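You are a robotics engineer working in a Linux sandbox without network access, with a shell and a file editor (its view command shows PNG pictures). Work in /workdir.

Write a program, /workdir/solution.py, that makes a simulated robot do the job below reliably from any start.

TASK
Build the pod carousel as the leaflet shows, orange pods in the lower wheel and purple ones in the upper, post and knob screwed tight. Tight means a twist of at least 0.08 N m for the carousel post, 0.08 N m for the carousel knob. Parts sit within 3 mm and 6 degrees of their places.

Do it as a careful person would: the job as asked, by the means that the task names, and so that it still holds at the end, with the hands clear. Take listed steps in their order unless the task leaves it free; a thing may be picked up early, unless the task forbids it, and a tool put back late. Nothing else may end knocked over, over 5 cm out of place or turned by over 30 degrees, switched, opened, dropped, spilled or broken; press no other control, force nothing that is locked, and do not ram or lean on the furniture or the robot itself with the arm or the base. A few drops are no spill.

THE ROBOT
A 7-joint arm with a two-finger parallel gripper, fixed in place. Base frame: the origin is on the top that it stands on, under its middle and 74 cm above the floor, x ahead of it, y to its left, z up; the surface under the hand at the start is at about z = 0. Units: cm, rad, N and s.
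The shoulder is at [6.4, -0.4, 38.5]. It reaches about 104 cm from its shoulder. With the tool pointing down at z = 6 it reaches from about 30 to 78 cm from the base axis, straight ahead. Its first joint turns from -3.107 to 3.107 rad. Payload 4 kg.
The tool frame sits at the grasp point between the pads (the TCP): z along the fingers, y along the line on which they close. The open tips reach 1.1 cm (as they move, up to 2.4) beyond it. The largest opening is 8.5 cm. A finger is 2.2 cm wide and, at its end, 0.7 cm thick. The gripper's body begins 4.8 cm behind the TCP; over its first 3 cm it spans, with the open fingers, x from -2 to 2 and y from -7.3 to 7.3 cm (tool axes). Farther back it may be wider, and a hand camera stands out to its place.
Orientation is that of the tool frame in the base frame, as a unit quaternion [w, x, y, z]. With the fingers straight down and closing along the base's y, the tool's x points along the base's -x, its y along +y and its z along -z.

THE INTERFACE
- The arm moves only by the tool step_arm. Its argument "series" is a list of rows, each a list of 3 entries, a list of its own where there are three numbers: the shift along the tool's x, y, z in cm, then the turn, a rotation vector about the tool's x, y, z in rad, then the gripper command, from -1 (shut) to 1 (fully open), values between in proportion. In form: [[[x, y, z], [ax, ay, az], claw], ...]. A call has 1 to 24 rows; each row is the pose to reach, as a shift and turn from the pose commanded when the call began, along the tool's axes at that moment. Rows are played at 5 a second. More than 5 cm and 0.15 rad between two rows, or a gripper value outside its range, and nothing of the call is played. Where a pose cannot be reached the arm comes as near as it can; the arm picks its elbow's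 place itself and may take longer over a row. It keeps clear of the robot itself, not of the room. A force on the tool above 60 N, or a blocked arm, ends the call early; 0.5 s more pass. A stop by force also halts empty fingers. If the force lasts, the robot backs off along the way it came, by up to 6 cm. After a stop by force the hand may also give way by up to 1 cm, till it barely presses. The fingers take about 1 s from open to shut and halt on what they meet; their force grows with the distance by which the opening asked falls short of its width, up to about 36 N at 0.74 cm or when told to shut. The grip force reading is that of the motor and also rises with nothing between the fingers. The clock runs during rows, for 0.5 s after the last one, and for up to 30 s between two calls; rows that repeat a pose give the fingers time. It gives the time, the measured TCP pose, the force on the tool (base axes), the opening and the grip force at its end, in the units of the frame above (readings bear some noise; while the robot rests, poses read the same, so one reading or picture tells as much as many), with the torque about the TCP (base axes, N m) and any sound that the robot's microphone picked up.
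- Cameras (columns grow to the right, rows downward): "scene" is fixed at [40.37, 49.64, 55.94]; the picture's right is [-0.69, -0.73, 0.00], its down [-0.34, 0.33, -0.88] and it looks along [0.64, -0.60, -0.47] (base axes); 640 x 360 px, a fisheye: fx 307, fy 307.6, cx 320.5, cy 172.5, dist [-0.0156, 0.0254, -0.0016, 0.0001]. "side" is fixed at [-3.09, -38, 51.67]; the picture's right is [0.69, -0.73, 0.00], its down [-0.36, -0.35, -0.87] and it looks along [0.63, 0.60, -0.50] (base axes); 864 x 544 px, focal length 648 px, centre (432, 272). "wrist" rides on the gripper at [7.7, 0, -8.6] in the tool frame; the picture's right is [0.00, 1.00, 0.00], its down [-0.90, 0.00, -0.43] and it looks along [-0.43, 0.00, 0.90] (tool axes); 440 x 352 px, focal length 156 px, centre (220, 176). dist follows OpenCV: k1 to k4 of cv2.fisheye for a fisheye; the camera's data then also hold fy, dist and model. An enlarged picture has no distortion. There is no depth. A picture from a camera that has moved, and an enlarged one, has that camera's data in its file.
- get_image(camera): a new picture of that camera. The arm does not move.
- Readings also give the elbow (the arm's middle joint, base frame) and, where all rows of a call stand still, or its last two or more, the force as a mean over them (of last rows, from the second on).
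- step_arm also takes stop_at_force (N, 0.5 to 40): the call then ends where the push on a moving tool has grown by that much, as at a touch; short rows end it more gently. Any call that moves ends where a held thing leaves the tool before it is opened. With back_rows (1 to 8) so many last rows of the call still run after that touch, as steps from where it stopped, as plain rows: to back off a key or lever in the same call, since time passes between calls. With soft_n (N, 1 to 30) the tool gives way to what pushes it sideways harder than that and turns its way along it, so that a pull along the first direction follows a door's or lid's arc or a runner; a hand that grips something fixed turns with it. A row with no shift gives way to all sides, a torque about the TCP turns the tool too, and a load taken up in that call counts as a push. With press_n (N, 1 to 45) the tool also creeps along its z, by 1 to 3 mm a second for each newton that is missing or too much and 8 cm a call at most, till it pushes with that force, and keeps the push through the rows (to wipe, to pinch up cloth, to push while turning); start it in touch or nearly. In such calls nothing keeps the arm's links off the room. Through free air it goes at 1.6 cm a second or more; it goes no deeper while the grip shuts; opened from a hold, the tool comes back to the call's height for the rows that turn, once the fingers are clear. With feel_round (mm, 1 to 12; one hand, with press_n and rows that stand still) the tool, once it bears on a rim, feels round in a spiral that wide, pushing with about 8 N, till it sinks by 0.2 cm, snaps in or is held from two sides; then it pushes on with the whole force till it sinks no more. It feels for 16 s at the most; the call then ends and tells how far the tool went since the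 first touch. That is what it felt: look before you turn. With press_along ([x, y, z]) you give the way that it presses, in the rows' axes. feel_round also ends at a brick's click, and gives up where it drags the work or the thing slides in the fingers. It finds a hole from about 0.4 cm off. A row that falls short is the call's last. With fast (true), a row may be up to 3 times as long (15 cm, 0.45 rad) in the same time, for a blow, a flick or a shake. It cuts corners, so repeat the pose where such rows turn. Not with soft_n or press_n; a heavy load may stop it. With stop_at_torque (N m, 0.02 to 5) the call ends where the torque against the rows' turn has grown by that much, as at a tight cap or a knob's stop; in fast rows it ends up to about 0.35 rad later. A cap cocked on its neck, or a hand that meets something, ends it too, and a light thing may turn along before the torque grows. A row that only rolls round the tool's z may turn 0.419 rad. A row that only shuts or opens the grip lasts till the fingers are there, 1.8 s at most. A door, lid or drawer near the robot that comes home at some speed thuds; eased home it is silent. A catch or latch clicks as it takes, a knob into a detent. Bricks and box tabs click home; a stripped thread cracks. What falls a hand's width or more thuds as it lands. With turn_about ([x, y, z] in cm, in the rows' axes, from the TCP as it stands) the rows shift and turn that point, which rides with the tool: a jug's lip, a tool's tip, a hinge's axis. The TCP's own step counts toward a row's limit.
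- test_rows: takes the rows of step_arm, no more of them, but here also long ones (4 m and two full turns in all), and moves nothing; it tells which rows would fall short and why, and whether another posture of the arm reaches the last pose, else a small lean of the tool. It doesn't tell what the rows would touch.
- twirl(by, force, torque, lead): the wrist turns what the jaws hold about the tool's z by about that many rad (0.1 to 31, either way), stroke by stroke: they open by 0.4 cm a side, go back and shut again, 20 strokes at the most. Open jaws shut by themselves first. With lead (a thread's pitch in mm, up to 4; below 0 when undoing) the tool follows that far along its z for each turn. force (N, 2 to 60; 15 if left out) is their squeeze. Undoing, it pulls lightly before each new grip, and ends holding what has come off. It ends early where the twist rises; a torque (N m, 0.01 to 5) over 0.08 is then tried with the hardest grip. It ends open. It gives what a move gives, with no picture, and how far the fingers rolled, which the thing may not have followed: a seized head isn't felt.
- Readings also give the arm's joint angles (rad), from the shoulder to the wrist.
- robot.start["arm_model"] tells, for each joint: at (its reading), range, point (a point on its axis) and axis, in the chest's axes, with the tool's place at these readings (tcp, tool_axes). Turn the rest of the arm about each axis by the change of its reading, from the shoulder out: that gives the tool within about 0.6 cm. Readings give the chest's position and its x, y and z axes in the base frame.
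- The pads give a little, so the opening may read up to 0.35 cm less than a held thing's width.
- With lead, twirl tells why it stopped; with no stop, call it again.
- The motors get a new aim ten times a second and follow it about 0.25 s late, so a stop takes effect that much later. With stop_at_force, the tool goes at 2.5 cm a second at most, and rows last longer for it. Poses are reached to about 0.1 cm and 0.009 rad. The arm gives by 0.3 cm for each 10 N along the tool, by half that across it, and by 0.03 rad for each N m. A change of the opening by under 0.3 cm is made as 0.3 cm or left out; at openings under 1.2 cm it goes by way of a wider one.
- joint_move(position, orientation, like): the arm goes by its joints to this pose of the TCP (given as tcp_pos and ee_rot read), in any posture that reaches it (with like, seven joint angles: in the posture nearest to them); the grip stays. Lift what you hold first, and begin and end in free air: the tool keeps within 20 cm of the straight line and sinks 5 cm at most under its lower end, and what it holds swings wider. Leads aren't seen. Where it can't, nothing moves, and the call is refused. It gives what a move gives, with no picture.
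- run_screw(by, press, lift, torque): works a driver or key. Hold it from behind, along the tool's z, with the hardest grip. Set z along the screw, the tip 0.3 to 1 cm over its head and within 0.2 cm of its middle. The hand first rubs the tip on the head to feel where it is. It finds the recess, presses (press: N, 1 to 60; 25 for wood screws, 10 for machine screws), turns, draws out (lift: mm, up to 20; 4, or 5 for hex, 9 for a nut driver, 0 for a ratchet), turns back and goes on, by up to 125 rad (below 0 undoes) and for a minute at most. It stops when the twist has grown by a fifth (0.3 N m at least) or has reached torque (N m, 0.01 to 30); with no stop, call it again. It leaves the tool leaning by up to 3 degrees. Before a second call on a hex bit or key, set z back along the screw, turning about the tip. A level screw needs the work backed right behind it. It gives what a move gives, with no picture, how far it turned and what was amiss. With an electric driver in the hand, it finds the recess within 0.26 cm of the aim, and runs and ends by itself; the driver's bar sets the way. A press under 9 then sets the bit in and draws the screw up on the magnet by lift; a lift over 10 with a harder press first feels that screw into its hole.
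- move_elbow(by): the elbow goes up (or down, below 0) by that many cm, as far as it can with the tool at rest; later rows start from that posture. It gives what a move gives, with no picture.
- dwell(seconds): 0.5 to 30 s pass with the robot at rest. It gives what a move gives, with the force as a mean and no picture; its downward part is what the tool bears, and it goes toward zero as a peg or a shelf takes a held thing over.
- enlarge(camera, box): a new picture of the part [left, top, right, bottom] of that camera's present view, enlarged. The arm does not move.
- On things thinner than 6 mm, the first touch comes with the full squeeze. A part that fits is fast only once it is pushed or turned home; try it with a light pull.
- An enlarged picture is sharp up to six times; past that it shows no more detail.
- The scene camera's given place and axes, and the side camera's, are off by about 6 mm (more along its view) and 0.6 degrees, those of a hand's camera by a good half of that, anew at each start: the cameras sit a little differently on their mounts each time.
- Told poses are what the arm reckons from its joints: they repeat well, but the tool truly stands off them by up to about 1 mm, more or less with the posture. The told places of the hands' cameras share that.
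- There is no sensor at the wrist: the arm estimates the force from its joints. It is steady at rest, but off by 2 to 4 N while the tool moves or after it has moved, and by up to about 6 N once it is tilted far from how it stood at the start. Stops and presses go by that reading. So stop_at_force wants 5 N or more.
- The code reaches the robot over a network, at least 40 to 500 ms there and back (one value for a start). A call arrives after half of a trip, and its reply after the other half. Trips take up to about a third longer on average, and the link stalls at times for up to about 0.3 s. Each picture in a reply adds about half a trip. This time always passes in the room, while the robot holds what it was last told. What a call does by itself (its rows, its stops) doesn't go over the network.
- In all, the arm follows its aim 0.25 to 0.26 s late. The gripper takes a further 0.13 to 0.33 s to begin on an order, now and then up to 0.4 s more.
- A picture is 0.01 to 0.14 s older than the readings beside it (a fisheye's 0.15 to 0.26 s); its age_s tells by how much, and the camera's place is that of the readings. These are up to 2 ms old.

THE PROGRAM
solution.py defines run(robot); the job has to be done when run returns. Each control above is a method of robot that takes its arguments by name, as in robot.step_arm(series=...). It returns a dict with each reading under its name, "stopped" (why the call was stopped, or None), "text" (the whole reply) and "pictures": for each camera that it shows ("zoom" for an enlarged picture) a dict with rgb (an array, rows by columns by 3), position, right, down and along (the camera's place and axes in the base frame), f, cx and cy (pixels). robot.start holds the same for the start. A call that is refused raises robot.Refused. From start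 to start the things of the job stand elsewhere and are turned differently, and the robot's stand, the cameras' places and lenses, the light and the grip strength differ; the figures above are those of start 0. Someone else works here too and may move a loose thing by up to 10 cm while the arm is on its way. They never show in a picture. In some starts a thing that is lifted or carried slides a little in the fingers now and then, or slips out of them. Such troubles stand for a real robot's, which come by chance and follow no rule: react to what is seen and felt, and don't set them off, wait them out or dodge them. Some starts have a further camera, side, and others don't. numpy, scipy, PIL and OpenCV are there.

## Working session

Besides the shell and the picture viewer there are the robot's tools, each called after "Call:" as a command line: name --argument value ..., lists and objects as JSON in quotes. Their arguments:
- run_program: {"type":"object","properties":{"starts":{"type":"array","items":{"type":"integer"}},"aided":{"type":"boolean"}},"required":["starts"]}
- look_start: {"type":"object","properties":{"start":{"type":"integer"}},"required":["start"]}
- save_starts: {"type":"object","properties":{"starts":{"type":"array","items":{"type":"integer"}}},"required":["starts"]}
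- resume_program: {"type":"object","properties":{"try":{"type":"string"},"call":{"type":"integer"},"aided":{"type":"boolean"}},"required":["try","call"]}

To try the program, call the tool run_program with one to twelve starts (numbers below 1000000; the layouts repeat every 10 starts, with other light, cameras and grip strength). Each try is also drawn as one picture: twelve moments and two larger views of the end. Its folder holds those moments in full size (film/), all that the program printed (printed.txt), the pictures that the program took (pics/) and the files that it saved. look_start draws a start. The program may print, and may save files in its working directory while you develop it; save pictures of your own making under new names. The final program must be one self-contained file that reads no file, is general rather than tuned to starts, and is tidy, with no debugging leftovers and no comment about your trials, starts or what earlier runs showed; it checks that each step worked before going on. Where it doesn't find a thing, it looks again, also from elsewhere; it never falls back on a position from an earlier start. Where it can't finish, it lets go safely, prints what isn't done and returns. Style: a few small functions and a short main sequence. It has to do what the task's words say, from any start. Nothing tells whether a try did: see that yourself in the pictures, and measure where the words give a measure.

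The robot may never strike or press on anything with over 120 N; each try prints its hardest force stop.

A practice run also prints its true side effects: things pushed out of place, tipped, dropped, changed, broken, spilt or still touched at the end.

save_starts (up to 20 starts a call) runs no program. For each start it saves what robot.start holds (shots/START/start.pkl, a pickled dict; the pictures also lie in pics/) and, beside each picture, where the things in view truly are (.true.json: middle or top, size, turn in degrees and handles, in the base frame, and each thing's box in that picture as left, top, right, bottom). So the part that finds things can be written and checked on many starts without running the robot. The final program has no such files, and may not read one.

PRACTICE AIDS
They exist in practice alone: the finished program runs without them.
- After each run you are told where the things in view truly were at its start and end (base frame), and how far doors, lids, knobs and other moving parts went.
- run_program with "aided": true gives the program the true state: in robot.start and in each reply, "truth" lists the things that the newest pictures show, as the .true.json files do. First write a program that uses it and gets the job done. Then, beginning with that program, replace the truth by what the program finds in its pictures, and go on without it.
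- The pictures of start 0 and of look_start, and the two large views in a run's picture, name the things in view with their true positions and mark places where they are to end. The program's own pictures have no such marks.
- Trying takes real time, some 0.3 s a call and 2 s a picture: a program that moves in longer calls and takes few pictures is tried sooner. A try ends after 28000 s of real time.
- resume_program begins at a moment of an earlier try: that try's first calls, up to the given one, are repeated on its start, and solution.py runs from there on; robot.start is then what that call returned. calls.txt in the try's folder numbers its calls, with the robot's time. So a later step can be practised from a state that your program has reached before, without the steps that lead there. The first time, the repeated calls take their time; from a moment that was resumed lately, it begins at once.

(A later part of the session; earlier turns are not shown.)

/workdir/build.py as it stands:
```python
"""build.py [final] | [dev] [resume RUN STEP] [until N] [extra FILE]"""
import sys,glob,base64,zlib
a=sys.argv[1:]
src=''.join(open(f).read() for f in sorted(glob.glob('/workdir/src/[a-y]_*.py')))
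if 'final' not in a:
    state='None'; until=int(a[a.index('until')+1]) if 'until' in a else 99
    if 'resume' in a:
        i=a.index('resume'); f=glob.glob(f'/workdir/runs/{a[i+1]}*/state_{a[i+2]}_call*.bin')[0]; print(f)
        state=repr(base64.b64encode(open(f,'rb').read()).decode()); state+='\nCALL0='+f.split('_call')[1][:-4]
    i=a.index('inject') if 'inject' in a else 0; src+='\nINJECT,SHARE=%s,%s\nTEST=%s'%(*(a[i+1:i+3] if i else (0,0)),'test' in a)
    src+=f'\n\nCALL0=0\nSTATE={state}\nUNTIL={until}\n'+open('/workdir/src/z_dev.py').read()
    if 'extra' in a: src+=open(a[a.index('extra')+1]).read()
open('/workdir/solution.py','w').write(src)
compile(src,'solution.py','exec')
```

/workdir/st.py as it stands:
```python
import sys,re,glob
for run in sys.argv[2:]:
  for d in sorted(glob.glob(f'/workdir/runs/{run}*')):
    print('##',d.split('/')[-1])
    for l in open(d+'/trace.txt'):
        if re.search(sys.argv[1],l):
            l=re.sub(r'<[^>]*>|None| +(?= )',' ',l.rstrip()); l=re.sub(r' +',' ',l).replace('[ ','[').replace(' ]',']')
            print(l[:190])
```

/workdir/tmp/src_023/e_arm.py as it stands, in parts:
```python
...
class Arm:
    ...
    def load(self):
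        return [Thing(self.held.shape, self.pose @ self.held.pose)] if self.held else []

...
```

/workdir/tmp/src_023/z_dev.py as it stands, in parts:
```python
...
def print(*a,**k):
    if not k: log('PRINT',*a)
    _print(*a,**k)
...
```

Call:
run_program --starts '[123,124,125,126,127,128,129,130,131,132,133,134]' --aided true

```text
start 123: the program ran to its end; ended at 1333 s after 493 calls; force stops 0; side effects: none; picture: runs/023_start123/film.png
truly, at the start (base frame, cm): carousel foot middle [52.0, 20.8, 1.4], turned -132.0 degrees; brass bearing middle [49.7, 49.3, 0.6], turned -158.0 degrees; spacer sleeve middle [33.5, -10.2, 2.2], turned -44.0 degrees; pod wheel middle [67.2, 18.4, 1.2], turned -90.0 degrees; hazelnut coffee pod middle [90.3, 27.7, 2.2], turned 166.0 degrees; hazelnut coffee pod middle [80.9, 35.0, 2.2], turned -22.0 degrees; hazelnut coffee pod middle [38.6, 29.1, 2.2], turned 80.0 degrees; hazelnut coffee pod middle [72.9, 37.3, 2.2], turned 139.0 degrees; pod wheel middle [44.5, -1.1, 1.2], turned 39.0 degrees; espresso coffee pod middle [29.7, 24.6, 2.2], turned -115.0 degrees; espresso coffee pod middle [24.8, 15.0, 2.2], turned -45.0 degrees; espresso coffee pod middle [25.3, 2.4, 2.2], turned -27.0 degrees; espresso coffee pod middle [35.6, -17.7, 2.2], turned 88.0 degrees; carousel post middle [38.7, 13.2, 1.1], turned -21.0 degrees; carousel knob middle [61.1, 43.8, 1.5], turned -29.0 degrees; carousel leaflet middle [73.4, -4.3, 13.3], turned -135.0 degrees
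truly, at the end (base frame, cm): carousel foot middle [52.0, 20.8, 1.4], turned -136.0 degrees; brass bearing middle [52.0, 20.8, 3.8], turned 157.0 degrees; spacer sleeve middle [52.1, 20.8, 9.0], turned -47.0 degrees; pod wheel middle [52.1, 20.8, 12.4], turned -78.0 degrees; hazelnut coffee pod middle [51.1, 26.2, 7.0], turned 112.0 degrees; hazelnut coffee pod middle [57.5, 21.8, 7.0], turned 65.0 degrees; hazelnut coffee pod middle [46.7, 19.7, 7.0], turned 77.0 degrees; hazelnut coffee pod middle [53.1, 15.3, 7.0], turned -172.0 degrees; pod wheel middle [52.1, 20.8, 5.6], turned 11.0 degrees; espresso coffee pod middle [46.6, 19.7, 13.8], turned -159.0 degrees; espresso coffee pod middle [50.9, 26.2, 13.8], turned 14.0 degrees; espresso coffee pod middle [57.4, 21.9, 13.8], turned 42.0 degrees; espresso coffee pod middle [53.1, 15.3, 13.8], turned 74.0 degrees; carousel post middle [52.0, 20.8, 8.4], turned -77.0 degrees; carousel knob middle [52.0, 20.8, 16.3], turned -73.0 degrees; carousel leaflet middle [73.4, -4.3, 13.3], turned -135.0 degrees
Trying again: the orange pod left the fingers
Trying again: the orange pod left the fingers
Trying again: the orange pod left the fingers
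Trying again: the orange pod left the fingers
calls 493 pics 134 time 1332.7 cpu 182

start 124: the program ran to its end; ended at 1233 s after 496 calls; force stops 0; side effects: none; picture: runs/023_start124/film.png
truly, at the start (base frame, cm): carousel foot middle [39.7, -3.9, 1.4], turned -42.0 degrees; brass bearing middle [12.6, 30.9, 0.6], turned 110.0 degrees; spacer sleeve middle [70.3, -21.2, 2.2], turned -7.0 degrees; pod wheel middle [41.7, 14.1, 1.2], turned 0.0 degrees; hazelnut coffee pod middle [21.6, 0.7, 2.2], turned 99.0 degrees; hazelnut coffee pod middle [15.9, 16.4, 2.2], turned -19.0 degrees; hazelnut coffee pod middle [32.4, 31.2, 2.2], turned 163.0 degrees; hazelnut coffee pod middle [22.3, 24.5, 2.2], turned 41.0 degrees; pod wheel middle [58.0, -2.1, 1.2], turned 0.0 degrees; espresso coffee pod middle [65.1, -38.3, 2.2], turned -39.0 degrees; espresso coffee pod middle [44.4, -16.6, 2.2], turned -157.0 degrees; espresso coffee pod middle [46.2, -28.9, 2.2], turned 22.0 degrees; espresso coffee pod middle [36.2, -22.1, 2.2], turned 82.0 degrees; carousel post middle [24.5, -14.0, 1.1], turned -59.0 degrees; carousel knob middle [28.4, 4.6, 1.5], turned -121.0 degrees
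truly, at the end (base frame, cm): carousel foot middle [39.8, -4.0, 1.4], turned -53.0 degrees; brass bearing middle [39.8, -4.0, 3.8], turned 47.0 degrees; spacer sleeve middle [39.8, -4.0, 9.0], turned -54.0 degrees; pod wheel middle [39.8, -4.0, 5.6], turned -51.0 degrees; hazelnut coffee pod middle [35.6, -7.5, 7.0], turned 39.0 degrees; hazelnut coffee pod middle [36.5, 0.3, 7.0], turned 40.0 degrees; hazelnut coffee pod middle [44.1, -0.6, 7.0], turned 141.0 degrees; hazelnut coffee pod middle [43.3, -8.3, 7.0], turned -62.0 degrees; pod wheel middle [39.8, -4.0, 12.4], turned -51.0 degrees; espresso coffee pod middle [43.3, -8.4, 13.8], turned -25.0 degrees; espresso coffee pod middle [36.4, 0.5, 13.8], turned 104.0 degrees; espresso coffee pod middle [44.1, -0.6, 13.8], turned -21.0 degrees; espresso coffee pod middle [35.6, -7.5, 13.8], turned 111.0 degrees; carousel post middle [39.8, -4.0, 8.4], turned -101.0 degrees; carousel knob middle [39.8, -4.0, 16.3], turned 70.0 degrees; carousel leaflet middle [63.9, 20.0, 13.3], turned -44.0 degrees
Trying again: the wheel left the fingers
Trying again: the purple pod left the fingers
Trying again: the purple pod left the fingers
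Trying again: the knob left the fingers
calls 496 pics 133 time 1232.6 cpu 193

start 125: the program ran to its end; ended at 1327 s after 500 calls; force stops 0; side effects: none; picture: runs/023_start125/film.png
truly, at the start (base frame, cm): carousel foot middle [16.2, -51.3, 1.4], turned 127.0 degrees; brass bearing middle [38.3, -78.0, 0.6], turned -26.0 degrees; spacer sleeve middle [-14.7, -36.1, 2.2], turned -77.0 degrees; pod wheel middle [11.3, -67.2, 1.2], turned -180.0 degrees; hazelnut coffee pod middle [33.7, -54.1, 2.2], turned 84.0 degrees; hazelnut coffee pod middle [25.2, -40.9, 2.2], turned -30.0 degrees; hazelnut coffee pod middle [42.0, -57.8, 2.2], turned -74.0 degrees; hazelnut coffee pod middle [46.7, -71.6, 2.2], turned -96.0 degrees; pod wheel middle [-3.5, -49.3, 1.2], turned 176.0 degrees; espresso coffee pod middle [12.1, -23.7, 2.2], turned -111.0 degrees; espresso coffee pod middle [-22.1, -43.4, 2.2], turned -97.0 degrees; espresso coffee pod middle [-11.2, -30.3, 2.2], turned 145.0 degrees; espresso coffee pod middle [7.1, -34.7, 2.2], turned 30.0 degrees; carousel post middle [-6.6, -22.1, 1.1], turned 108.0 degrees; carousel knob middle [28.4, -83.2, 1.5], turned 97.0 degrees
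truly, at the end (base frame, cm): carousel foot middle [16.2, -51.3, 1.4], turned 126.0 degrees; brass bearing middle [16.2, -51.4, 3.8], turned 164.0 degrees; spacer sleeve middle [16.1, -51.3, 9.0], turned -41.0 degrees; pod wheel middle [16.2, -51.4, 12.4], turned -153.0 degrees; hazelnut coffee pod middle [21.1, -48.9, 7.0], turned 70.0 degrees; hazelnut coffee pod middle [13.6, -46.4, 7.0], turned 10.0 degrees; hazelnut coffee pod middle [11.3, -53.9, 7.0], turned -61.0 degrees; hazelnut coffee pod middle [18.7, -56.4, 7.0], turned 161.0 degrees; pod wheel middle [16.1, -51.4, 5.6], turned -153.0 degrees; espresso coffee pod middle [18.7, -56.3, 13.8], turned 166.0 degrees; espresso coffee pod middle [11.3, -53.9, 13.8], turned -88.0 degrees; espresso coffee pod middle [21.1, -49.0, 13.8], turned -119.0 degrees; espresso coffee pod middle [13.7, -46.5, 13.8], turned -3.0 degrees; carousel post middle [16.2, -51.3, 8.4], turned 58.0 degrees; carousel knob middle [16.2, -51.3, 16.3], turned -11.0 degrees; carousel leaflet middle [-10.3, -73.5, 13.3], turned 135.0 degrees
Trying again: forced let_down
Trying again: the fingers missed the bearing
Trying again: forced let_down
Trying again: forced let_down
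Trying again: forced let_down
calls 500 pics 136 time 1326.4 cpu 171

start 126: the program ran to its end; ended at 1433 s after 566 calls; force stops 0; side effects: none; picture: runs/023_start126/film.png
truly, at the start (base frame, cm): carousel foot middle [52.3, 11.2, 1.4], turned -129.0 degrees; brass bearing middle [89.4, 12.0, 0.6], turned 97.0 degrees; spacer sleeve middle [30.4, 11.5, 2.2], turned 61.0 degrees; pod wheel middle [67.2, 11.3, 1.2], turned -90.0 degrees; hazelnut coffee pod middle [48.6, 45.6, 2.2], turned 2.0 degrees; hazelnut coffee pod middle [86.5, 30.8, 2.2], turned 171.0 degrees; hazelnut coffee pod middle [56.9, 25.9, 2.2], turned -92.0 degrees; hazelnut coffee pod middle [63.0, 47.8, 2.2], turned 79.0 degrees; pod wheel middle [50.9, -5.0, 1.2], turned -90.0 degrees; espresso coffee pod middle [34.1, 17.7, 2.2], turned -88.0 degrees; espresso coffee pod middle [27.4, -17.1, 2.2], turned -117.0 degrees; espresso coffee pod middle [38.5, -19.9, 2.2], turned -148.0 degrees; espresso coffee pod middle [34.8, -11.8, 2.2], turned 160.0 degrees; carousel post middle [31.9, -1.0, 1.1], turned 57.0 degrees; carousel knob middle [43.0, 27.8, 1.5], turned 22.0 degrees; carousel leaflet middle [73.6, -9.6, 13.3], turned -136.0 degrees
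truly, at the end (base frame, cm): carousel foot middle [52.2, 11.0, 1.4], turned -139.0 degrees; brass bearing middle [52.3, 11.0, 3.8], turned 38.0 degrees; spacer sleeve middle [52.3, 11.1, 9.0], turned -109.0 degrees; pod wheel middle [52.3, 11.0, 12.4], turned -142.0 degrees; hazelnut coffee pod middle [48.8, 15.4, 7.0], turned 37.0 degrees; hazelnut coffee pod middle [47.9, 7.8, 7.0], turned 117.0 degrees; hazelnut coffee pod middle [56.6, 14.4, 7.0], turned -139.0 degrees; hazelnut coffee pod middle [55.7, 6.7, 7.0], turned 124.0 degrees; pod wheel middle [52.3, 11.0, 5.6], turned -53.0 degrees; espresso coffee pod middle [49.0, 15.4, 13.8], turned -57.0 degrees; espresso coffee pod middle [56.6, 14.4, 13.8], turned -4.0 degrees; espresso coffee pod middle [47.9, 7.8, 13.8], turned -129.0 degrees; espresso coffee pod middle [55.7, 6.8, 13.8], turned -150.0 degrees; carousel post middle [52.2, 11.0, 8.4], turned -155.0 degrees; carousel knob middle [52.2, 11.0, 16.3], turned -88.0 degrees; carousel leaflet middle [73.6, -10.2, 13.3], turned -137.0 degrees
Trying again: the fingers missed the orange pod
Trying again: forced let_down
Trying again: the orange pod left the fingers
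Trying again: forced let_down
calls 566 pics 151 time 1432.4 cpu 217

start 127: the program ran to its end; ended at 1104 s after 421 calls; force stops 0; side effects: none; picture: runs/023_start127/film.png
truly, at the start (base frame, cm): carousel foot middle [52.5, 10.4, 1.4], turned -157.0 degrees; brass bearing middle [77.0, 40.5, 0.6], turned 153.0 degrees; spacer sleeve middle [42.4, -19.6, 2.2], turned -13.0 degrees; pod wheel middle [67.2, 11.3, 1.2], turned -90.0 degrees; hazelnut coffee pod middle [72.8, 29.2, 2.2], turned 165.0 degrees; hazelnut coffee pod middle [57.7, 27.5, 2.2], turned 112.0 degrees; hazelnut coffee pod middle [85.0, 16.4, 2.2], turned -154.0 degrees; hazelnut coffee pod middle [61.4, 46.1, 2.2], turned -7.0 degrees; pod wheel middle [50.9, -4.9, 1.2], turned -90.0 degrees; espresso coffee pod middle [28.9, -4.2, 2.2], turned -32.0 degrees; espresso coffee pod middle [16.4, 7.0, 2.2], turned 114.0 degrees; espresso coffee pod middle [37.6, 20.2, 2.2], turned 124.0 degrees; espresso coffee pod middle [34.9, -16.0, 2.2], turned -156.0 degrees; carousel post middle [45.3, 39.4, 1.1], turned -60.0 degrees; carousel knob middle [46.2, 22.8, 1.5], turned -170.0 degrees; carousel leaflet middle [72.3, -12.1, 13.3], turned -134.0 degrees
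truly, at the end (base frame, cm): carousel foot middle [52.6, 10.6, 1.4], turned -162.0 degrees; brass bearing middle [52.6, 10.6, 3.8], turned 65.0 degrees; spacer sleeve middle [52.6, 10.6, 9.0], turned -45.0 degrees; pod wheel middle [52.6, 10.6, 12.4], turned -124.0 degrees; hazelnut coffee pod middle [49.6, 6.1, 7.0], turned 60.0 degrees; hazelnut coffee pod middle [48.0, 13.7, 7.0], turned 148.0 degrees; hazelnut coffee pod middle [55.6, 15.1, 7.0], turned 159.0 degrees; hazelnut coffee pod middle [57.1, 7.6, 7.0], turned 48.0 degrees; pod wheel middle [52.6, 10.6, 5.6], turned 146.0 degrees; espresso coffee pod middle [55.7, 15.3, 13.8], turned -76.0 degrees; espresso coffee pod middle [57.1, 7.7, 13.8], turned 46.0 degrees; espresso coffee pod middle [48.1, 13.6, 13.8], turned 144.0 degrees; espresso coffee pod middle [49.6, 6.2, 13.8], turned -170.0 degrees; carousel post middle [52.6, 10.6, 8.4], turned -103.0 degrees; carousel knob middle [52.6, 10.6, 16.3], turned 91.0 degrees; carousel leaflet middle [72.3, -12.1, 13.3], turned -134.0 degrees
calls 421 pics 116 time 1103.9 cpu 154

start 128: the program ran to its end; ended at 1269 s after 510 calls; force stops 0; side effects: none; picture: runs/023_start128/film.png
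truly, at the start (base frame, cm): carousel foot middle [48.3, 18.2, 1.4], turned -127.0 degrees; brass bearing middle [62.8, 41.7, 0.6], turned -133.0 degrees; spacer sleeve middle [19.9, 10.9, 2.2], turned -113.0 degrees; pod wheel middle [69.0, 22.5, 1.2], turned -76.0 degrees; hazelnut coffee pod middle [34.3, 16.4, 2.2], turned 136.0 degrees; hazelnut coffee pod middle [90.1, 28.2, 2.2], turned 120.0 degrees; hazelnut coffee pod middle [70.0, 34.1, 2.2], turned -137.0 degrees; hazelnut coffee pod middle [80.9, 32.5, 2.2], turned -121.0 degrees; pod wheel middle [50.9, 2.1, 1.2], turned -90.0 degrees; espresso coffee pod middle [23.8, 24.3, 2.2], turned -145.0 degrees; espresso coffee pod middle [34.1, -8.9, 2.2], turned 152.0 degrees; espresso coffee pod middle [41.0, 33.8, 2.2], turned -160.0 degrees; espresso coffee pod middle [31.0, -1.7, 2.2], turned 40.0 degrees; carousel post middle [28.0, 6.9, 1.1], turned -174.0 degrees; carousel knob middle [54.7, 31.4, 1.5], turned -65.0 degrees; carousel leaflet middle [71.2, -5.8, 13.3], turned -134.0 degrees
truly, at the end (base frame, cm): carousel foot middle [48.3, 18.1, 1.4], turned -133.0 degrees; brass bearing middle [48.3, 18.1, 3.8], turned 177.0 degrees; spacer sleeve middle [48.4, 18.1, 9.0], turned -93.0 degrees; pod wheel middle [48.3, 18.1, 12.4], turned 95.0 degrees; hazelnut coffee pod middle [42.8, 17.6, 7.0], turned 113.0 degrees; hazelnut coffee pod middle [47.9, 23.4, 7.0], turned 36.0 degrees; hazelnut coffee pod middle [48.7, 12.8, 7.0], turned -112.0 degrees; hazelnut coffee pod middle [53.7, 18.5, 7.0], turned -47.0 degrees; pod wheel middle [48.3, 18.1, 5.6], turned -85.0 degrees; espresso coffee pod middle [42.8, 17.6, 13.8], turned 172.0 degrees; espresso coffee pod middle [53.9, 18.5, 13.8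], turned -10.0 degrees; espresso coffee pod middle [47.8, 23.5, 13.8], turned 168.0 degrees; espresso coffee pod middle [48.8, 12.5, 13.8], turned 94.0 degrees; carousel post middle [48.3, 18.1, 8.4], turned 42.0 degrees; carousel knob middle [48.3, 18.1, 16.3], turned -83.0 degrees; carousel leaflet middle [71.2, -5.8, 13.3], turned -134.0 degrees
Trying again: the post left the fingers
Trying again: the post left the fingers
Trying again: the purple pod left the fingers
Trying again: the purple pod left the fingers
calls 510 pics 135 time 1269.3 cpu 182

start 129: the program ran to its end; ended at 1196 s after 501 calls; force stops 0; side effects: none; picture: runs/023_start129/film.png
truly, at the start (base frame, cm): carousel foot middle [42.4, -6.9, 1.4], turned -33.0 degrees; brass bearing middle [17.1, 21.8, 0.6], turned 60.0 degrees; spacer sleeve middle [50.0, -16.3, 2.2], turned 163.0 degrees; pod wheel middle [37.4, 15.5, 1.2], turned -61.0 degrees; hazelnut coffee pod middle [34.5, -17.9, 2.2], turned -160.0 degrees; hazelnut coffee pod middle [17.0, 1.3, 2.2], turned 128.0 degrees; hazelnut coffee pod middle [29.5, 34.9, 2.2], turned -40.0 degrees; hazelnut coffee pod middle [20.7, 9.3, 2.2], turned -129.0 degrees; pod wheel middle [62.2, -8.1, 1.2], turned 24.0 degrees; espresso coffee pod middle [51.9, -33.2, 2.2], turned -37.0 degrees; espresso coffee pod middle [45.0, -27.4, 2.2], turned 48.0 degrees; espresso coffee pod middle [64.8, -36.4, 2.2], turned -61.0 degrees; espresso coffee pod middle [79.3, -3.0, 2.2], turned 179.0 degrees; carousel post middle [24.6, -0.2, 1.1], turned 138.0 degrees; carousel knob middle [27.2, -9.9, 1.5], turned -44.0 degrees; carousel leaflet middle [64.6, 20.2, 13.3], turned -45.0 degrees
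truly, at the end (base frame, cm): carousel foot middle [42.4, -6.8, 1.4], turned -38.0 degrees; brass bearing middle [42.5, -6.9, 3.8], turned 162.0 degrees; spacer sleeve middle [42.5, -6.8, 9.0], turned 173.0 degrees; pod wheel middle [42.4, -6.8, 5.6], turned -124.0 degrees; hazelnut coffee pod middle [39.4, -11.3, 7.0], turned -167.0 degrees; hazelnut coffee pod middle [37.9, -3.9, 7.0], turned -133.0 degrees; hazelnut coffee pod middle [45.5, -2.3, 7.0], turned 91.0 degrees; hazelnut coffee pod middle [46.9, -9.8, 7.0], turned 123.0 degrees; pod wheel middle [42.5, -6.9, 12.4], turned 56.0 degrees; espresso coffee pod middle [39.4, -11.4, 13.8], turned -30.0 degrees; espresso coffee pod middle [37.9, -3.7, 13.8], turned 13.0 degrees; espresso coffee pod middle [45.6, -2.4, 13.8], turned -33.0 degrees; espresso coffee pod middle [47.0, -9.9, 13.8], turned -138.0 degrees; carousel post middle [42.4, -6.8, 8.4], turned 74.0 degrees; carousel knob middle [42.4, -6.8, 16.3], turned 177.0 degrees; carousel leaflet middle [64.6, 20.2, 13.3], turned -45.0 degrees
Trying again: forced let_down
Trying again: the bearing left the fingers
Trying again: forced let_down
calls 501 pics 126 time 1195.6 cpu 167

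start 130: the program ran to its end; ended at 1301 s after 499 calls; force stops 0; side effects: none; picture: runs/023_start130/film.png
truly, at the start (base frame, cm): carousel foot middle [52.9, 17.2, 1.4], turned -134.0 degrees; brass bearing middle [62.6, 43.4, 0.6], turned 23.0 degrees; spacer sleeve middle [55.5, -16.4, 2.2], turned 103.0 degrees; pod wheel middle [74.3, 18.4, 1.2], turned -90.0 degrees; hazelnut coffee pod middle [86.8, 36.0, 2.2], turned 4.0 degrees; hazelnut coffee pod middle [74.7, 50.1, 2.2], turned 119.0 degrees; hazelnut coffee pod middle [67.1, 37.2, 2.2], turned -85.0 degrees; hazelnut coffee pod middle [50.5, 35.8, 2.2], turned 111.0 degrees; pod wheel middle [58.0, 2.1, 1.2], turned -90.0 degrees; espresso coffee pod middle [35.3, 1.3, 2.2], turned -113.0 degrees; espresso coffee pod middle [48.5, -12.1, 2.2], turned -151.0 degrees; espresso coffee pod middle [25.0, 25.5, 2.2], turned -85.0 degrees; espresso coffee pod middle [30.3, -9.3, 2.2], turned 129.0 degrees; carousel post middle [35.7, 19.5, 1.1], turned -82.0 degrees; carousel knob middle [61.6, 27.5, 1.5], turned -74.0 degrees; carousel leaflet middle [79.6, -3.2, 13.3], turned -135.0 degrees
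truly, at the end (base frame, cm): carousel foot middle [53.0, 17.0, 1.4], turned -143.0 degrees; brass bearing middle [53.1, 17.0, 3.8], turned -28.0 degrees; spacer sleeve middle [53.1, 17.1, 9.0], turned 119.0 degrees; pod wheel middle [53.1, 17.0, 12.4], turned -62.0 degrees; hazelnut coffee pod middle [50.6, 21.9, 7.0], turned -70.0 degrees; hazelnut coffee pod middle [55.8, 12.3, 7.0], turned -164.0 degrees; hazelnut coffee pod middle [58.0, 19.7, 7.0], turned 139.0 degrees; hazelnut coffee pod middle [48.3, 14.5, 7.0], turned 80.0 degrees; pod wheel middle [53.1, 17.0, 5.6], turned -62.0 degrees; espresso coffee pod middle [48.3, 14.5, 13.8], turned -153.0 degrees; espresso coffee pod middle [58.0, 19.6, 13.8], turned -93.0 degrees; espresso coffee pod middle [50.5, 22.0, 13.8], turned -47.0 degrees; espresso coffee pod middle [55.6, 12.3, 13.8], turned 72.0 degrees; carousel post middle [53.0, 17.0, 8.4], turned -48.0 degrees; carousel knob middle [53.0, 17.0, 16.3], turned 109.0 degrees; carousel leaflet middle [79.6, -3.2, 13.3], turned -135.0 degrees
Trying again: forced let_down
Trying again: the fingers missed the wheel
Trying again: forced let_down
Trying again: the purple pod left the fingers
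calls 499 pics 137 time 1301.0 cpu 160

start 131: the program ran to its end; ended at 1138 s after 477 calls; force stops 0; side effects: none; picture: runs/023_start131/film.png
truly, at the start (base frame, cm): carousel foot middle [51.3, 12.0, 1.4], turned -141.0 degrees; brass bearing middle [78.1, 23.0, 0.6], turned -4.0 degrees; spacer sleeve middle [26.1, -8.9, 2.2], turned -101.0 degrees; pod wheel middle [67.2, 11.3, 1.2], turned -90.0 degrees; hazelnut coffee pod middle [80.3, 44.6, 2.2], turned -35.0 degrees; hazelnut coffee pod middle [47.6, 26.4, 2.2], turned -31.0 degrees; hazelnut coffee pod middle [47.4, 42.7, 2.2], turned -48.0 degrees; hazelnut coffee pod middle [62.1, 42.2, 2.2], turned 44.0 degrees; pod wheel middle [50.9, -5.0, 1.2], turned -90.0 degrees; espresso coffee pod middle [22.8, 19.1, 2.2], turned 87.0 degrees; espresso coffee pod middle [27.1, 3.2, 2.2], turned -122.0 degrees; espresso coffee pod middle [44.5, -23.1, 2.2], turned 160.0 degrees; espresso coffee pod middle [26.1, -20.2, 2.2], turned 141.0 degrees; carousel post middle [36.3, 21.4, 1.1], turned 175.0 degrees; carousel knob middle [60.5, 29.4, 1.5], turned 136.0 degrees; carousel leaflet middle [72.5, -10.3, 13.3], turned -135.0 degrees
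truly, at the end (base frame, cm): carousel foot middle [51.2, 11.8, 1.4], turned -153.0 degrees; brass bearing middle [51.2, 11.9, 3.8], turned 161.0 degrees; spacer sleeve middle [51.3, 11.8, 9.0], turned -83.0 degrees; pod wheel middle [51.3, 11.8, 12.4], turned -128.0 degrees; hazelnut coffee pod middle [55.6, 8.5, 7.0], turned -5.0 degrees; hazelnut coffee pod middle [47.9, 7.4, 7.0], turned -73.0 degrees; hazelnut coffee pod middle [47.0, 15.2, 7.0], turned -17.0 degrees; hazelnut coffee pod middle [54.7, 16.2, 7.0], turned -10.0 degrees; pod wheel middle [51.3, 11.8, 5.6], turned -128.0 degrees; espresso coffee pod middle [47.0, 15.3, 13.8], turned 130.0 degrees; espresso coffee pod middle [54.7, 16.2, 13.8], turned -128.0 degrees; espresso coffee pod middle [55.6, 8.4, 13.8], turned -156.0 degrees; espresso coffee pod middle [47.8, 7.4, 13.8], turned 150.0 degrees; carousel post middle [51.2, 11.8, 8.4], turned -121.0 degrees; carousel knob middle [51.2, 11.8, 16.3], turned 103.0 degrees; carousel leaflet middle [72.5, -10.3, 13.3], turned -135.0 degrees
Trying again: forced let_down
Trying again: forced let_down
Trying again: forced let_down
calls 477 pics 125 time 1137.7 cpu 150

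start 132: the program ran to its end; ended at 1143 s after 466 calls; force stops 0; side effects: none; picture: runs/023_start132/film.png
truly, at the start (base frame, cm): carousel foot middle [52.8, 22.6, 1.4], turned -133.0 degrees; brass bearing middle [74.1, 46.9, 0.6], turned -169.0 degrees; spacer sleeve middle [37.9, 16.2, 2.2], turned 26.0 degrees; pod wheel middle [70.7, 21.9, 1.2], turned -90.0 degrees; hazelnut coffee pod middle [59.9, 34.5, 2.2], turned -168.0 degrees; hazelnut coffee pod middle [51.7, 39.6, 2.2], turned -140.0 degrees; hazelnut coffee pod middle [86.0, 43.8, 2.2], turned -154.0 degrees; hazelnut coffee pod middle [63.1, 50.3, 2.2], turned 164.0 degrees; pod wheel middle [53.5, 4.9, 1.2], turned -98.0 degrees; espresso coffee pod middle [30.7, 22.6, 2.2], turned 89.0 degrees; espresso coffee pod middle [52.0, -16.5, 2.2], turned -122.0 degrees; espresso coffee pod middle [36.2, 29.0, 2.2], turned 13.0 degrees; espresso coffee pod middle [26.7, 11.4, 2.2], turned 157.0 degrees; carousel post middle [34.9, -7.9, 1.1], turned -123.0 degrees; carousel knob middle [45.0, 34.1, 1.5], turned 151.0 degrees
truly, at the end (base frame, cm): carousel foot middle [53.0, 22.4, 1.4], turned -143.0 degrees; brass bearing middle [53.0, 22.3, 3.8], turned 153.0 degrees; spacer sleeve middle [53.0, 22.4, 9.0], turned 123.0 degrees; pod wheel middle [53.0, 22.4, 12.4], turned -79.0 degrees; hazelnut coffee pod middle [58.4, 23.5, 7.0], turned 79.0 degrees; hazelnut coffee pod middle [47.7, 21.3, 7.0], turned -166.0 degrees; hazelnut coffee pod middle [52.0, 27.8, 7.0], turned 138.0 degrees; hazelnut coffee pod middle [54.0, 16.9, 7.0], turned -139.0 degrees; pod wheel middle [53.0, 22.4, 5.6], turned -79.0 degrees; espresso coffee pod middle [52.0,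 27.8, 13.8], turned 129.0 degrees; espresso coffee pod middle [54.1, 17.0, 13.8], turned -80.0 degrees; espresso coffee pod middle [47.6, 21.3, 13.8], turned -27.0 degrees; espresso coffee pod middle [58.5, 23.5, 13.8], turned -117.0 degrees; carousel post middle [53.0, 22.4, 8.4], turned -70.0 degrees; carousel knob middle [53.0, 22.4, 16.3], turned 88.0 degrees; carousel leaflet middle [76.1, 0.3, 13.3], turned -135.0 degrees
Trying again: the orange pod left the fingers
calls 466 pics 121 time 1142.9 cpu 184

start 133: the program ran to its end; ended at 1136 s after 460 calls; force stops 0; side effects: none; picture: runs/023_start133/film.png
truly, at the start (base frame, cm): carousel foot middle [52.0, 20.8, 1.4], turned -132.0 degrees; brass bearing middle [49.7, 49.3, 0.6], turned -158.0 degrees; spacer sleeve middle [33.5, -10.2, 2.2], turned -44.0 degrees; pod wheel middle [67.2, 18.4, 1.2], turned -90.0 degrees; hazelnut coffee pod middle [90.3, 27.7, 2.2], turned 166.0 degrees; hazelnut coffee pod middle [80.9, 35.0, 2.2], turned -22.0 degrees; hazelnut coffee pod middle [38.6, 29.1, 2.2], turned 80.0 degrees; hazelnut coffee pod middle [72.9, 37.3, 2.2], turned 139.0 degrees; pod wheel middle [44.5, -1.1, 1.2], turned 39.0 degrees; espresso coffee pod middle [29.7, 24.6, 2.2], turned -115.0 degrees; espresso coffee pod middle [24.8, 15.0, 2.2], turned -45.0 degrees; espresso coffee pod middle [25.3, 2.4, 2.2], turned -27.0 degrees; espresso coffee pod middle [35.6, -17.7, 2.2], turned 88.0 degrees; carousel post middle [38.7, 13.2, 1.1], turned -21.0 degrees; carousel knob middle [61.1, 43.8, 1.5], turned -29.0 degrees
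truly, at the end (base frame, cm): carousel foot middle [52.4, 20.6, 1.4], turned -141.0 degrees; brass bearing middle [52.4, 20.6, 3.8], turned 151.0 degrees; spacer sleeve middle [52.4, 20.6, 9.0], turned 65.0 degrees; pod wheel middle [52.3, 20.6, 12.4], turned -6.0 degrees; hazelnut coffee pod middle [52.9, 26.1, 7.0], turned 84.0 degrees; hazelnut coffee pod middle [47.0, 20.9, 7.0], turned -106.0 degrees; hazelnut coffee pod middle [57.8, 20.2, 7.0], turned 24.0 degrees; hazelnut coffee pod middle [51.9, 15.2, 7.0], turned -174.0 degrees; pod wheel middle [52.4, 20.6, 5.6], turned 86.0 degrees; espresso coffee pod middle [46.8, 21.1, 13.8], turned -69.0 degrees; espresso coffee pod middle [52.9, 26.0, 13.8], turned -46.0 degrees; espresso coffee pod middle [57.8, 20.1, 13.8], turned -127.0 degrees; espresso coffee pod middle [51.8, 15.2, 13.8], turned 74.0 degrees; carousel post middle [52.4, 20.6, 8.4], turned -82.0 degrees; carousel knob middle [52.4, 20.6, 16.3], turned 99.0 degrees; carousel leaflet middle [73.4, -4.3, 13.3], turned -135.0 degrees
Trying again: the orange pod left the fingers
Trying again: the wheel left the fingers
Trying again: the purple pod left the fingers
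calls 460 pics 125 time 1135.9 cpu 142

start 134: the program ran to its end; ended at 1490 s after 534 calls; force stops 0; side effects: none; picture: runs/023_start134/film.png
truly, at the start (base frame, cm): carousel foot middle [39.7, -3.9, 1.4], turned -42.0 degrees; brass bearing middle [12.6, 30.9, 0.6], turned 110.0 degrees; spacer sleeve middle [70.3, -21.2, 2.2], turned -7.0 degrees; pod wheel middle [41.7, 14.1, 1.2], turned 0.0 degrees; hazelnut coffee pod middle [21.6, 0.7, 2.2], turned 99.0 degrees; hazelnut coffee pod middle [15.9, 16.4, 2.2], turned -19.0 degrees; hazelnut coffee pod middle [32.4, 31.2, 2.2], turned 163.0 degrees; hazelnut coffee pod middle [22.3, 24.5, 2.2], turned 41.0 degrees; pod wheel middle [58.0, -2.1, 1.2], turned 0.0 degrees; espresso coffee pod middle [65.1, -38.3, 2.2], turned -39.0 degrees; espresso coffee pod middle [44.4, -16.6, 2.2], turned -157.0 degrees; espresso coffee pod middle [46.2, -28.9, 2.2], turned 22.0 degrees; espresso coffee pod middle [36.2, -22.1, 2.2], turned 82.0 degrees; carousel post middle [24.5, -14.0, 1.1], turned -59.0 degrees; carousel knob middle [28.4, 4.6, 1.5], turned -121.0 degrees; thumb nut middle [71.4, -41.7, 0.7], turned 135.0 degrees
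truly, at the end (base frame, cm): carousel foot middle [39.8, -4.0, 1.4], turned -61.0 degrees; brass bearing middle [39.8, -4.1, 3.8], turned 57.0 degrees; spacer sleeve middle [39.8, -4.0, 9.0], turned 108.0 degrees; pod wheel middle [39.8, -4.0, 5.6], turned 97.0 degrees; hazelnut coffee pod middle [39.2, 1.5, 7.0], turned 66.0 degrees; hazelnut coffee pod middle [34.4, -4.7, 7.0], turned -124.0 degrees; hazelnut coffee pod middle [45.2, -3.2, 7.0], turned 119.0 degrees; hazelnut coffee pod middle [40.5, -9.4, 7.0], turned -120.0 degrees; pod wheel middle [39.8, -4.0, 12.4], turned 7.0 degrees; espresso coffee pod middle [45.2, -3.3, 13.8], turned -114.0 degrees; espresso coffee pod middle [34.2, -4.7, 13.8], turned -156.0 degrees; espresso coffee pod middle [40.5, -9.5, 13.8], turned 7.0 degrees; espresso coffee pod middle [39.1, 1.5, 13.8], turned 62.0 degrees; carousel post middle [39.8, -4.0, 8.4], turned -108.0 degrees; carousel knob middle [39.8, -4.0, 16.3], turned 27.0 degrees; carousel leaflet middle [63.9, 20.0, 13.3], turned -44.0 degrees
Trying again: the post slid in the fingers
Trying again: the orange pod left the fingers
Trying again: the purple pod left the fingers
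Trying again: the knob left the fingers
calls 534 pics 144 time 1489.7 cpu 217
```

```bash
cd /workdir && export OMP_NUM_THREADS=1 && ls runs/023_start134 | head -30 | tr '\n' ' '; echo; cat > tmp/t65.py <<'E'
import pickle,glob,sys,numpy as np
for run in sys.argv[1:]:
  for d in sorted(glob.glob(f'/workdir/runs/{run}*')):
    R=pickle.load(open(d+'/views.pkl','rb')); last=None; out=[]
    for r in R:
        for t in r['truth']:
            if 'foot' in t['name']:
                if last is not None and abs(t['yaw']-last)>=2: out.append('step%d n%d %+.0f'%(r['step'],r['n'],t['yaw']-last))
                last=t['yaw']
    print(d[-3:],out)
E
python tmp/t65.py 022 023; python st.py 'twirl' 023_start134 023_start131 023_start125 | cut -c1-200
```

```text
calls.txt film film.png pics printed.txt solution.py state_10_call337.bin state_11_call377.bin state_12_call398.bin state_13_call421.bin state_14_call447.bin state_1_call41.bin state_2_call112.bin state_3_call141.bin state_4_call166.bin state_5_call189.bin state_6_call214.bin state_7_call261.bin state_8_call285.bin state_9_call316.bin trace.txt views.pkl 
111 ['step14 n557 -6']
112 ['step1 n98 -3']
113 ['step1 n91 -6', 'step14 n427 -2']
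114 ['step14 n415 -6']
115 ['step14 n499 -3']
116 ['step1 n236 -5', 'step14 n609 -2']
117 ['step14 n530 -2']
118 ['step1 n115 -5', 'step14 n456 -4']
119 ['step1 n112 -2', 'step14 n472 -3']
120 []
121 ['step14 n480 -12']
122 ['step1 n99 -4']
123 ['step14 n492 -4']
124 ['step1 n91 -4', 'step14 n495 -7']
125 []
126 ['step1 n116 -3', 'step14 n565 -7']
127 ['step1 n110 -2', 'step14 n420 -3']
128 ['step14 n509 -6']
129 ['step14 n500 -5']
130 ['step1 n92 -7', 'step14 n498 -2']
131 ['step1 n93 -2', 'step14 n476 -10']
132 ['step1 n111 -6', 'step14 n465 -4']
133 ['step1 n90 -5', 'step14 n459 -4']
134 ['step1 n112 -8', 'step14 n533 -11']
## 023_start134
107 374 . twirl by=31 force=20 torque=0.15 lead=1.25 p [39.73 -3.88 12.22] F [-0.2 -0.1 -1.8] o 2.21 g 0.1 rolled 17.977 torque: [-0.08, -0.01, -0.1] strokes: 6
108 424 . twirl by=31 force=20 torque=0.15 lead=1.25 p [39.66 -3.79 12.06] F [0.9 -0.6 -2.6] o 2.16 g 0.1 the twist at the wrist rose to the torque asked for rolled 7.208 torque: [0.14, 0.24
526 1359 . twirl by=31 force=20 torque=0.15 lead=1.0 p [39.8 -4.04 19.15] F [-0.2 0.5 -1.1] o 4.89 g 0.0 rolled 15.882 torque: [-0.05, -0.08, -0.22] strokes: 6
527 1421 . twirl by=31 force=20 torque=0.15 lead=1.0 p [39.83 -4.05 19.01] F [-0.4 0. -0.1] o 4.89 g 0.1 rolled 12.566 torque: [-0.06, -0.23, 0.03] strokes: 5
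528 1479 . twirl by=31 force=20 torque=0.15 lead=1.0 p [39.77 -3.99 18.83] F [-0.7 -0.2 -2.3] o 4.91 g 0.1 the twist at the wrist rose to the torque asked for rolled 8.762 torque: [-0.09, -0
## 023_start131
88 243 . twirl by=31 force=20 torque=0.15 lead=1.25 p [51.25 12.01 12.35] F [-0.9 -0.3 1.5] o 2.2 g 0.2 rolled 16.232 torque: [0.06, -0.11, -0.21] strokes: 6
89 297 . twirl by=31 force=20 torque=0.15 lead=1.25 p [51.34 12. 12.16] F [-0.7 0.3 0.3] o 2.2 g 0.1 the twist at the wrist rose to the torque asked for rolled 9.006 torque: [-0.11, -0.08, -
470 999 . twirl by=31 force=20 torque=0.15 lead=1.0 p [51.24 11.92 19.29] F [-1.5 0.1 2.3] o 4.88 g 0.0 rolled 13.788 torque: [0.12, -0.35, -0.05] strokes: 5
471 1061 . twirl by=31 force=20 torque=0.15 lead=1.0 p [51.13 11.83 19.1] F [0.1 -0.1 1.2] o 4.88 g 0.0 rolled 12.566 torque: [0.13, -0.08, -0.16] strokes: 5
472 1131 . twirl by=31 force=20 torque=0.15 lead=1.0 p [51.25 11.78 19.05] F [-1.4 0. -0.3] o 4.91 g 0.0 the twist at the wrist rose to the torque asked for rolled 11.449 torque: [0.08, -0.2
## 023_start125
107 336 . twirl by=31 force=20 torque=0.15 lead=1.25 p [16.21 -51.36 12.34] F [-1.8 -0.1 0.] o 2.21 g 0.1 rolled 16.755 torque: [-0.02, -0.33, 0.09] strokes: 6
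108 395 . twirl by=31 force=20 torque=0.15 lead=1.25 p [16.26 -51.3 12.17] F [-1.4 -1.2 0.8] o 2.21 g 0.1 the twist at the wrist rose to the torque asked for rolled 8.308 torque: [0.14, -0.1
493 1187 . twirl by=31 force=20 torque=0.15 lead=1.0 p [16.22 -51.32 19.3] F [-0.2 -0.5 -0.7] o 4.86 g 0.0 rolled 13.439 torque: [0.16, 0.01, 0.15] strokes: 5
494 1250 . twirl by=31 force=20 torque=0.15 lead=1.0 p [16.18 -51.32 19.12] F [-1.4 1.5 -0.7] o 4.86 g 0.1 rolled 12.566 torque: [-0.2, -0.19, -0.01] strokes: 5
495 1319 . twirl by=31 force=20 torque=0.15 lead=1.0 p [16.28 -51.31 19.] F [-1.4 -1.2 0.3] o 4.93 g 0.0 the twist at the wrist rose to the torque asked for rolled 11.449 torque: [0.08, -0.1
```

View /workdir/runs/023_start134/film.png

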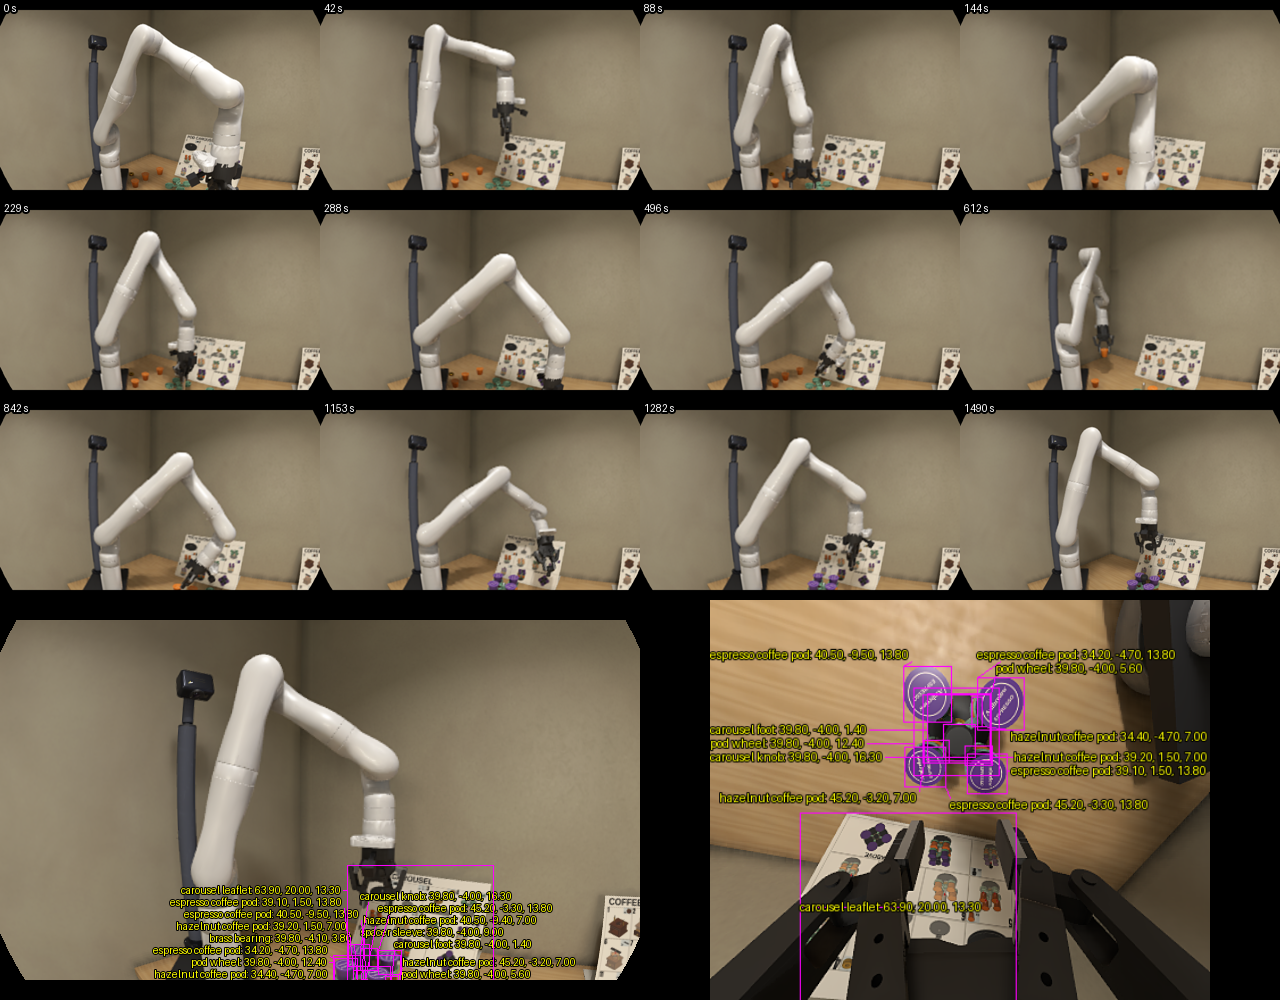

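```bash
cd /workdir && export OMP_NUM_THREADS=1 && diff -r src tmp/src_023 -x __pycache__ ; python build.py final && wc solution.py && python -c "import solution" && python -m pyflakes solution.py 2>&1 | head; grep -n -i -E "truth|trace|pickle|open\(|debug|start [0-9]|trial|run 0|earlier|imwrite|\.save" solution.py | head -20
```

```text
 1710 10850 84630 solution.py
python3.13: No module named pyflakes
1212:def trace_carousel(view, stack, others):
1231:            seen = trace_carousel(arm.picture(), stack, arm.load) if attempt else stack
```

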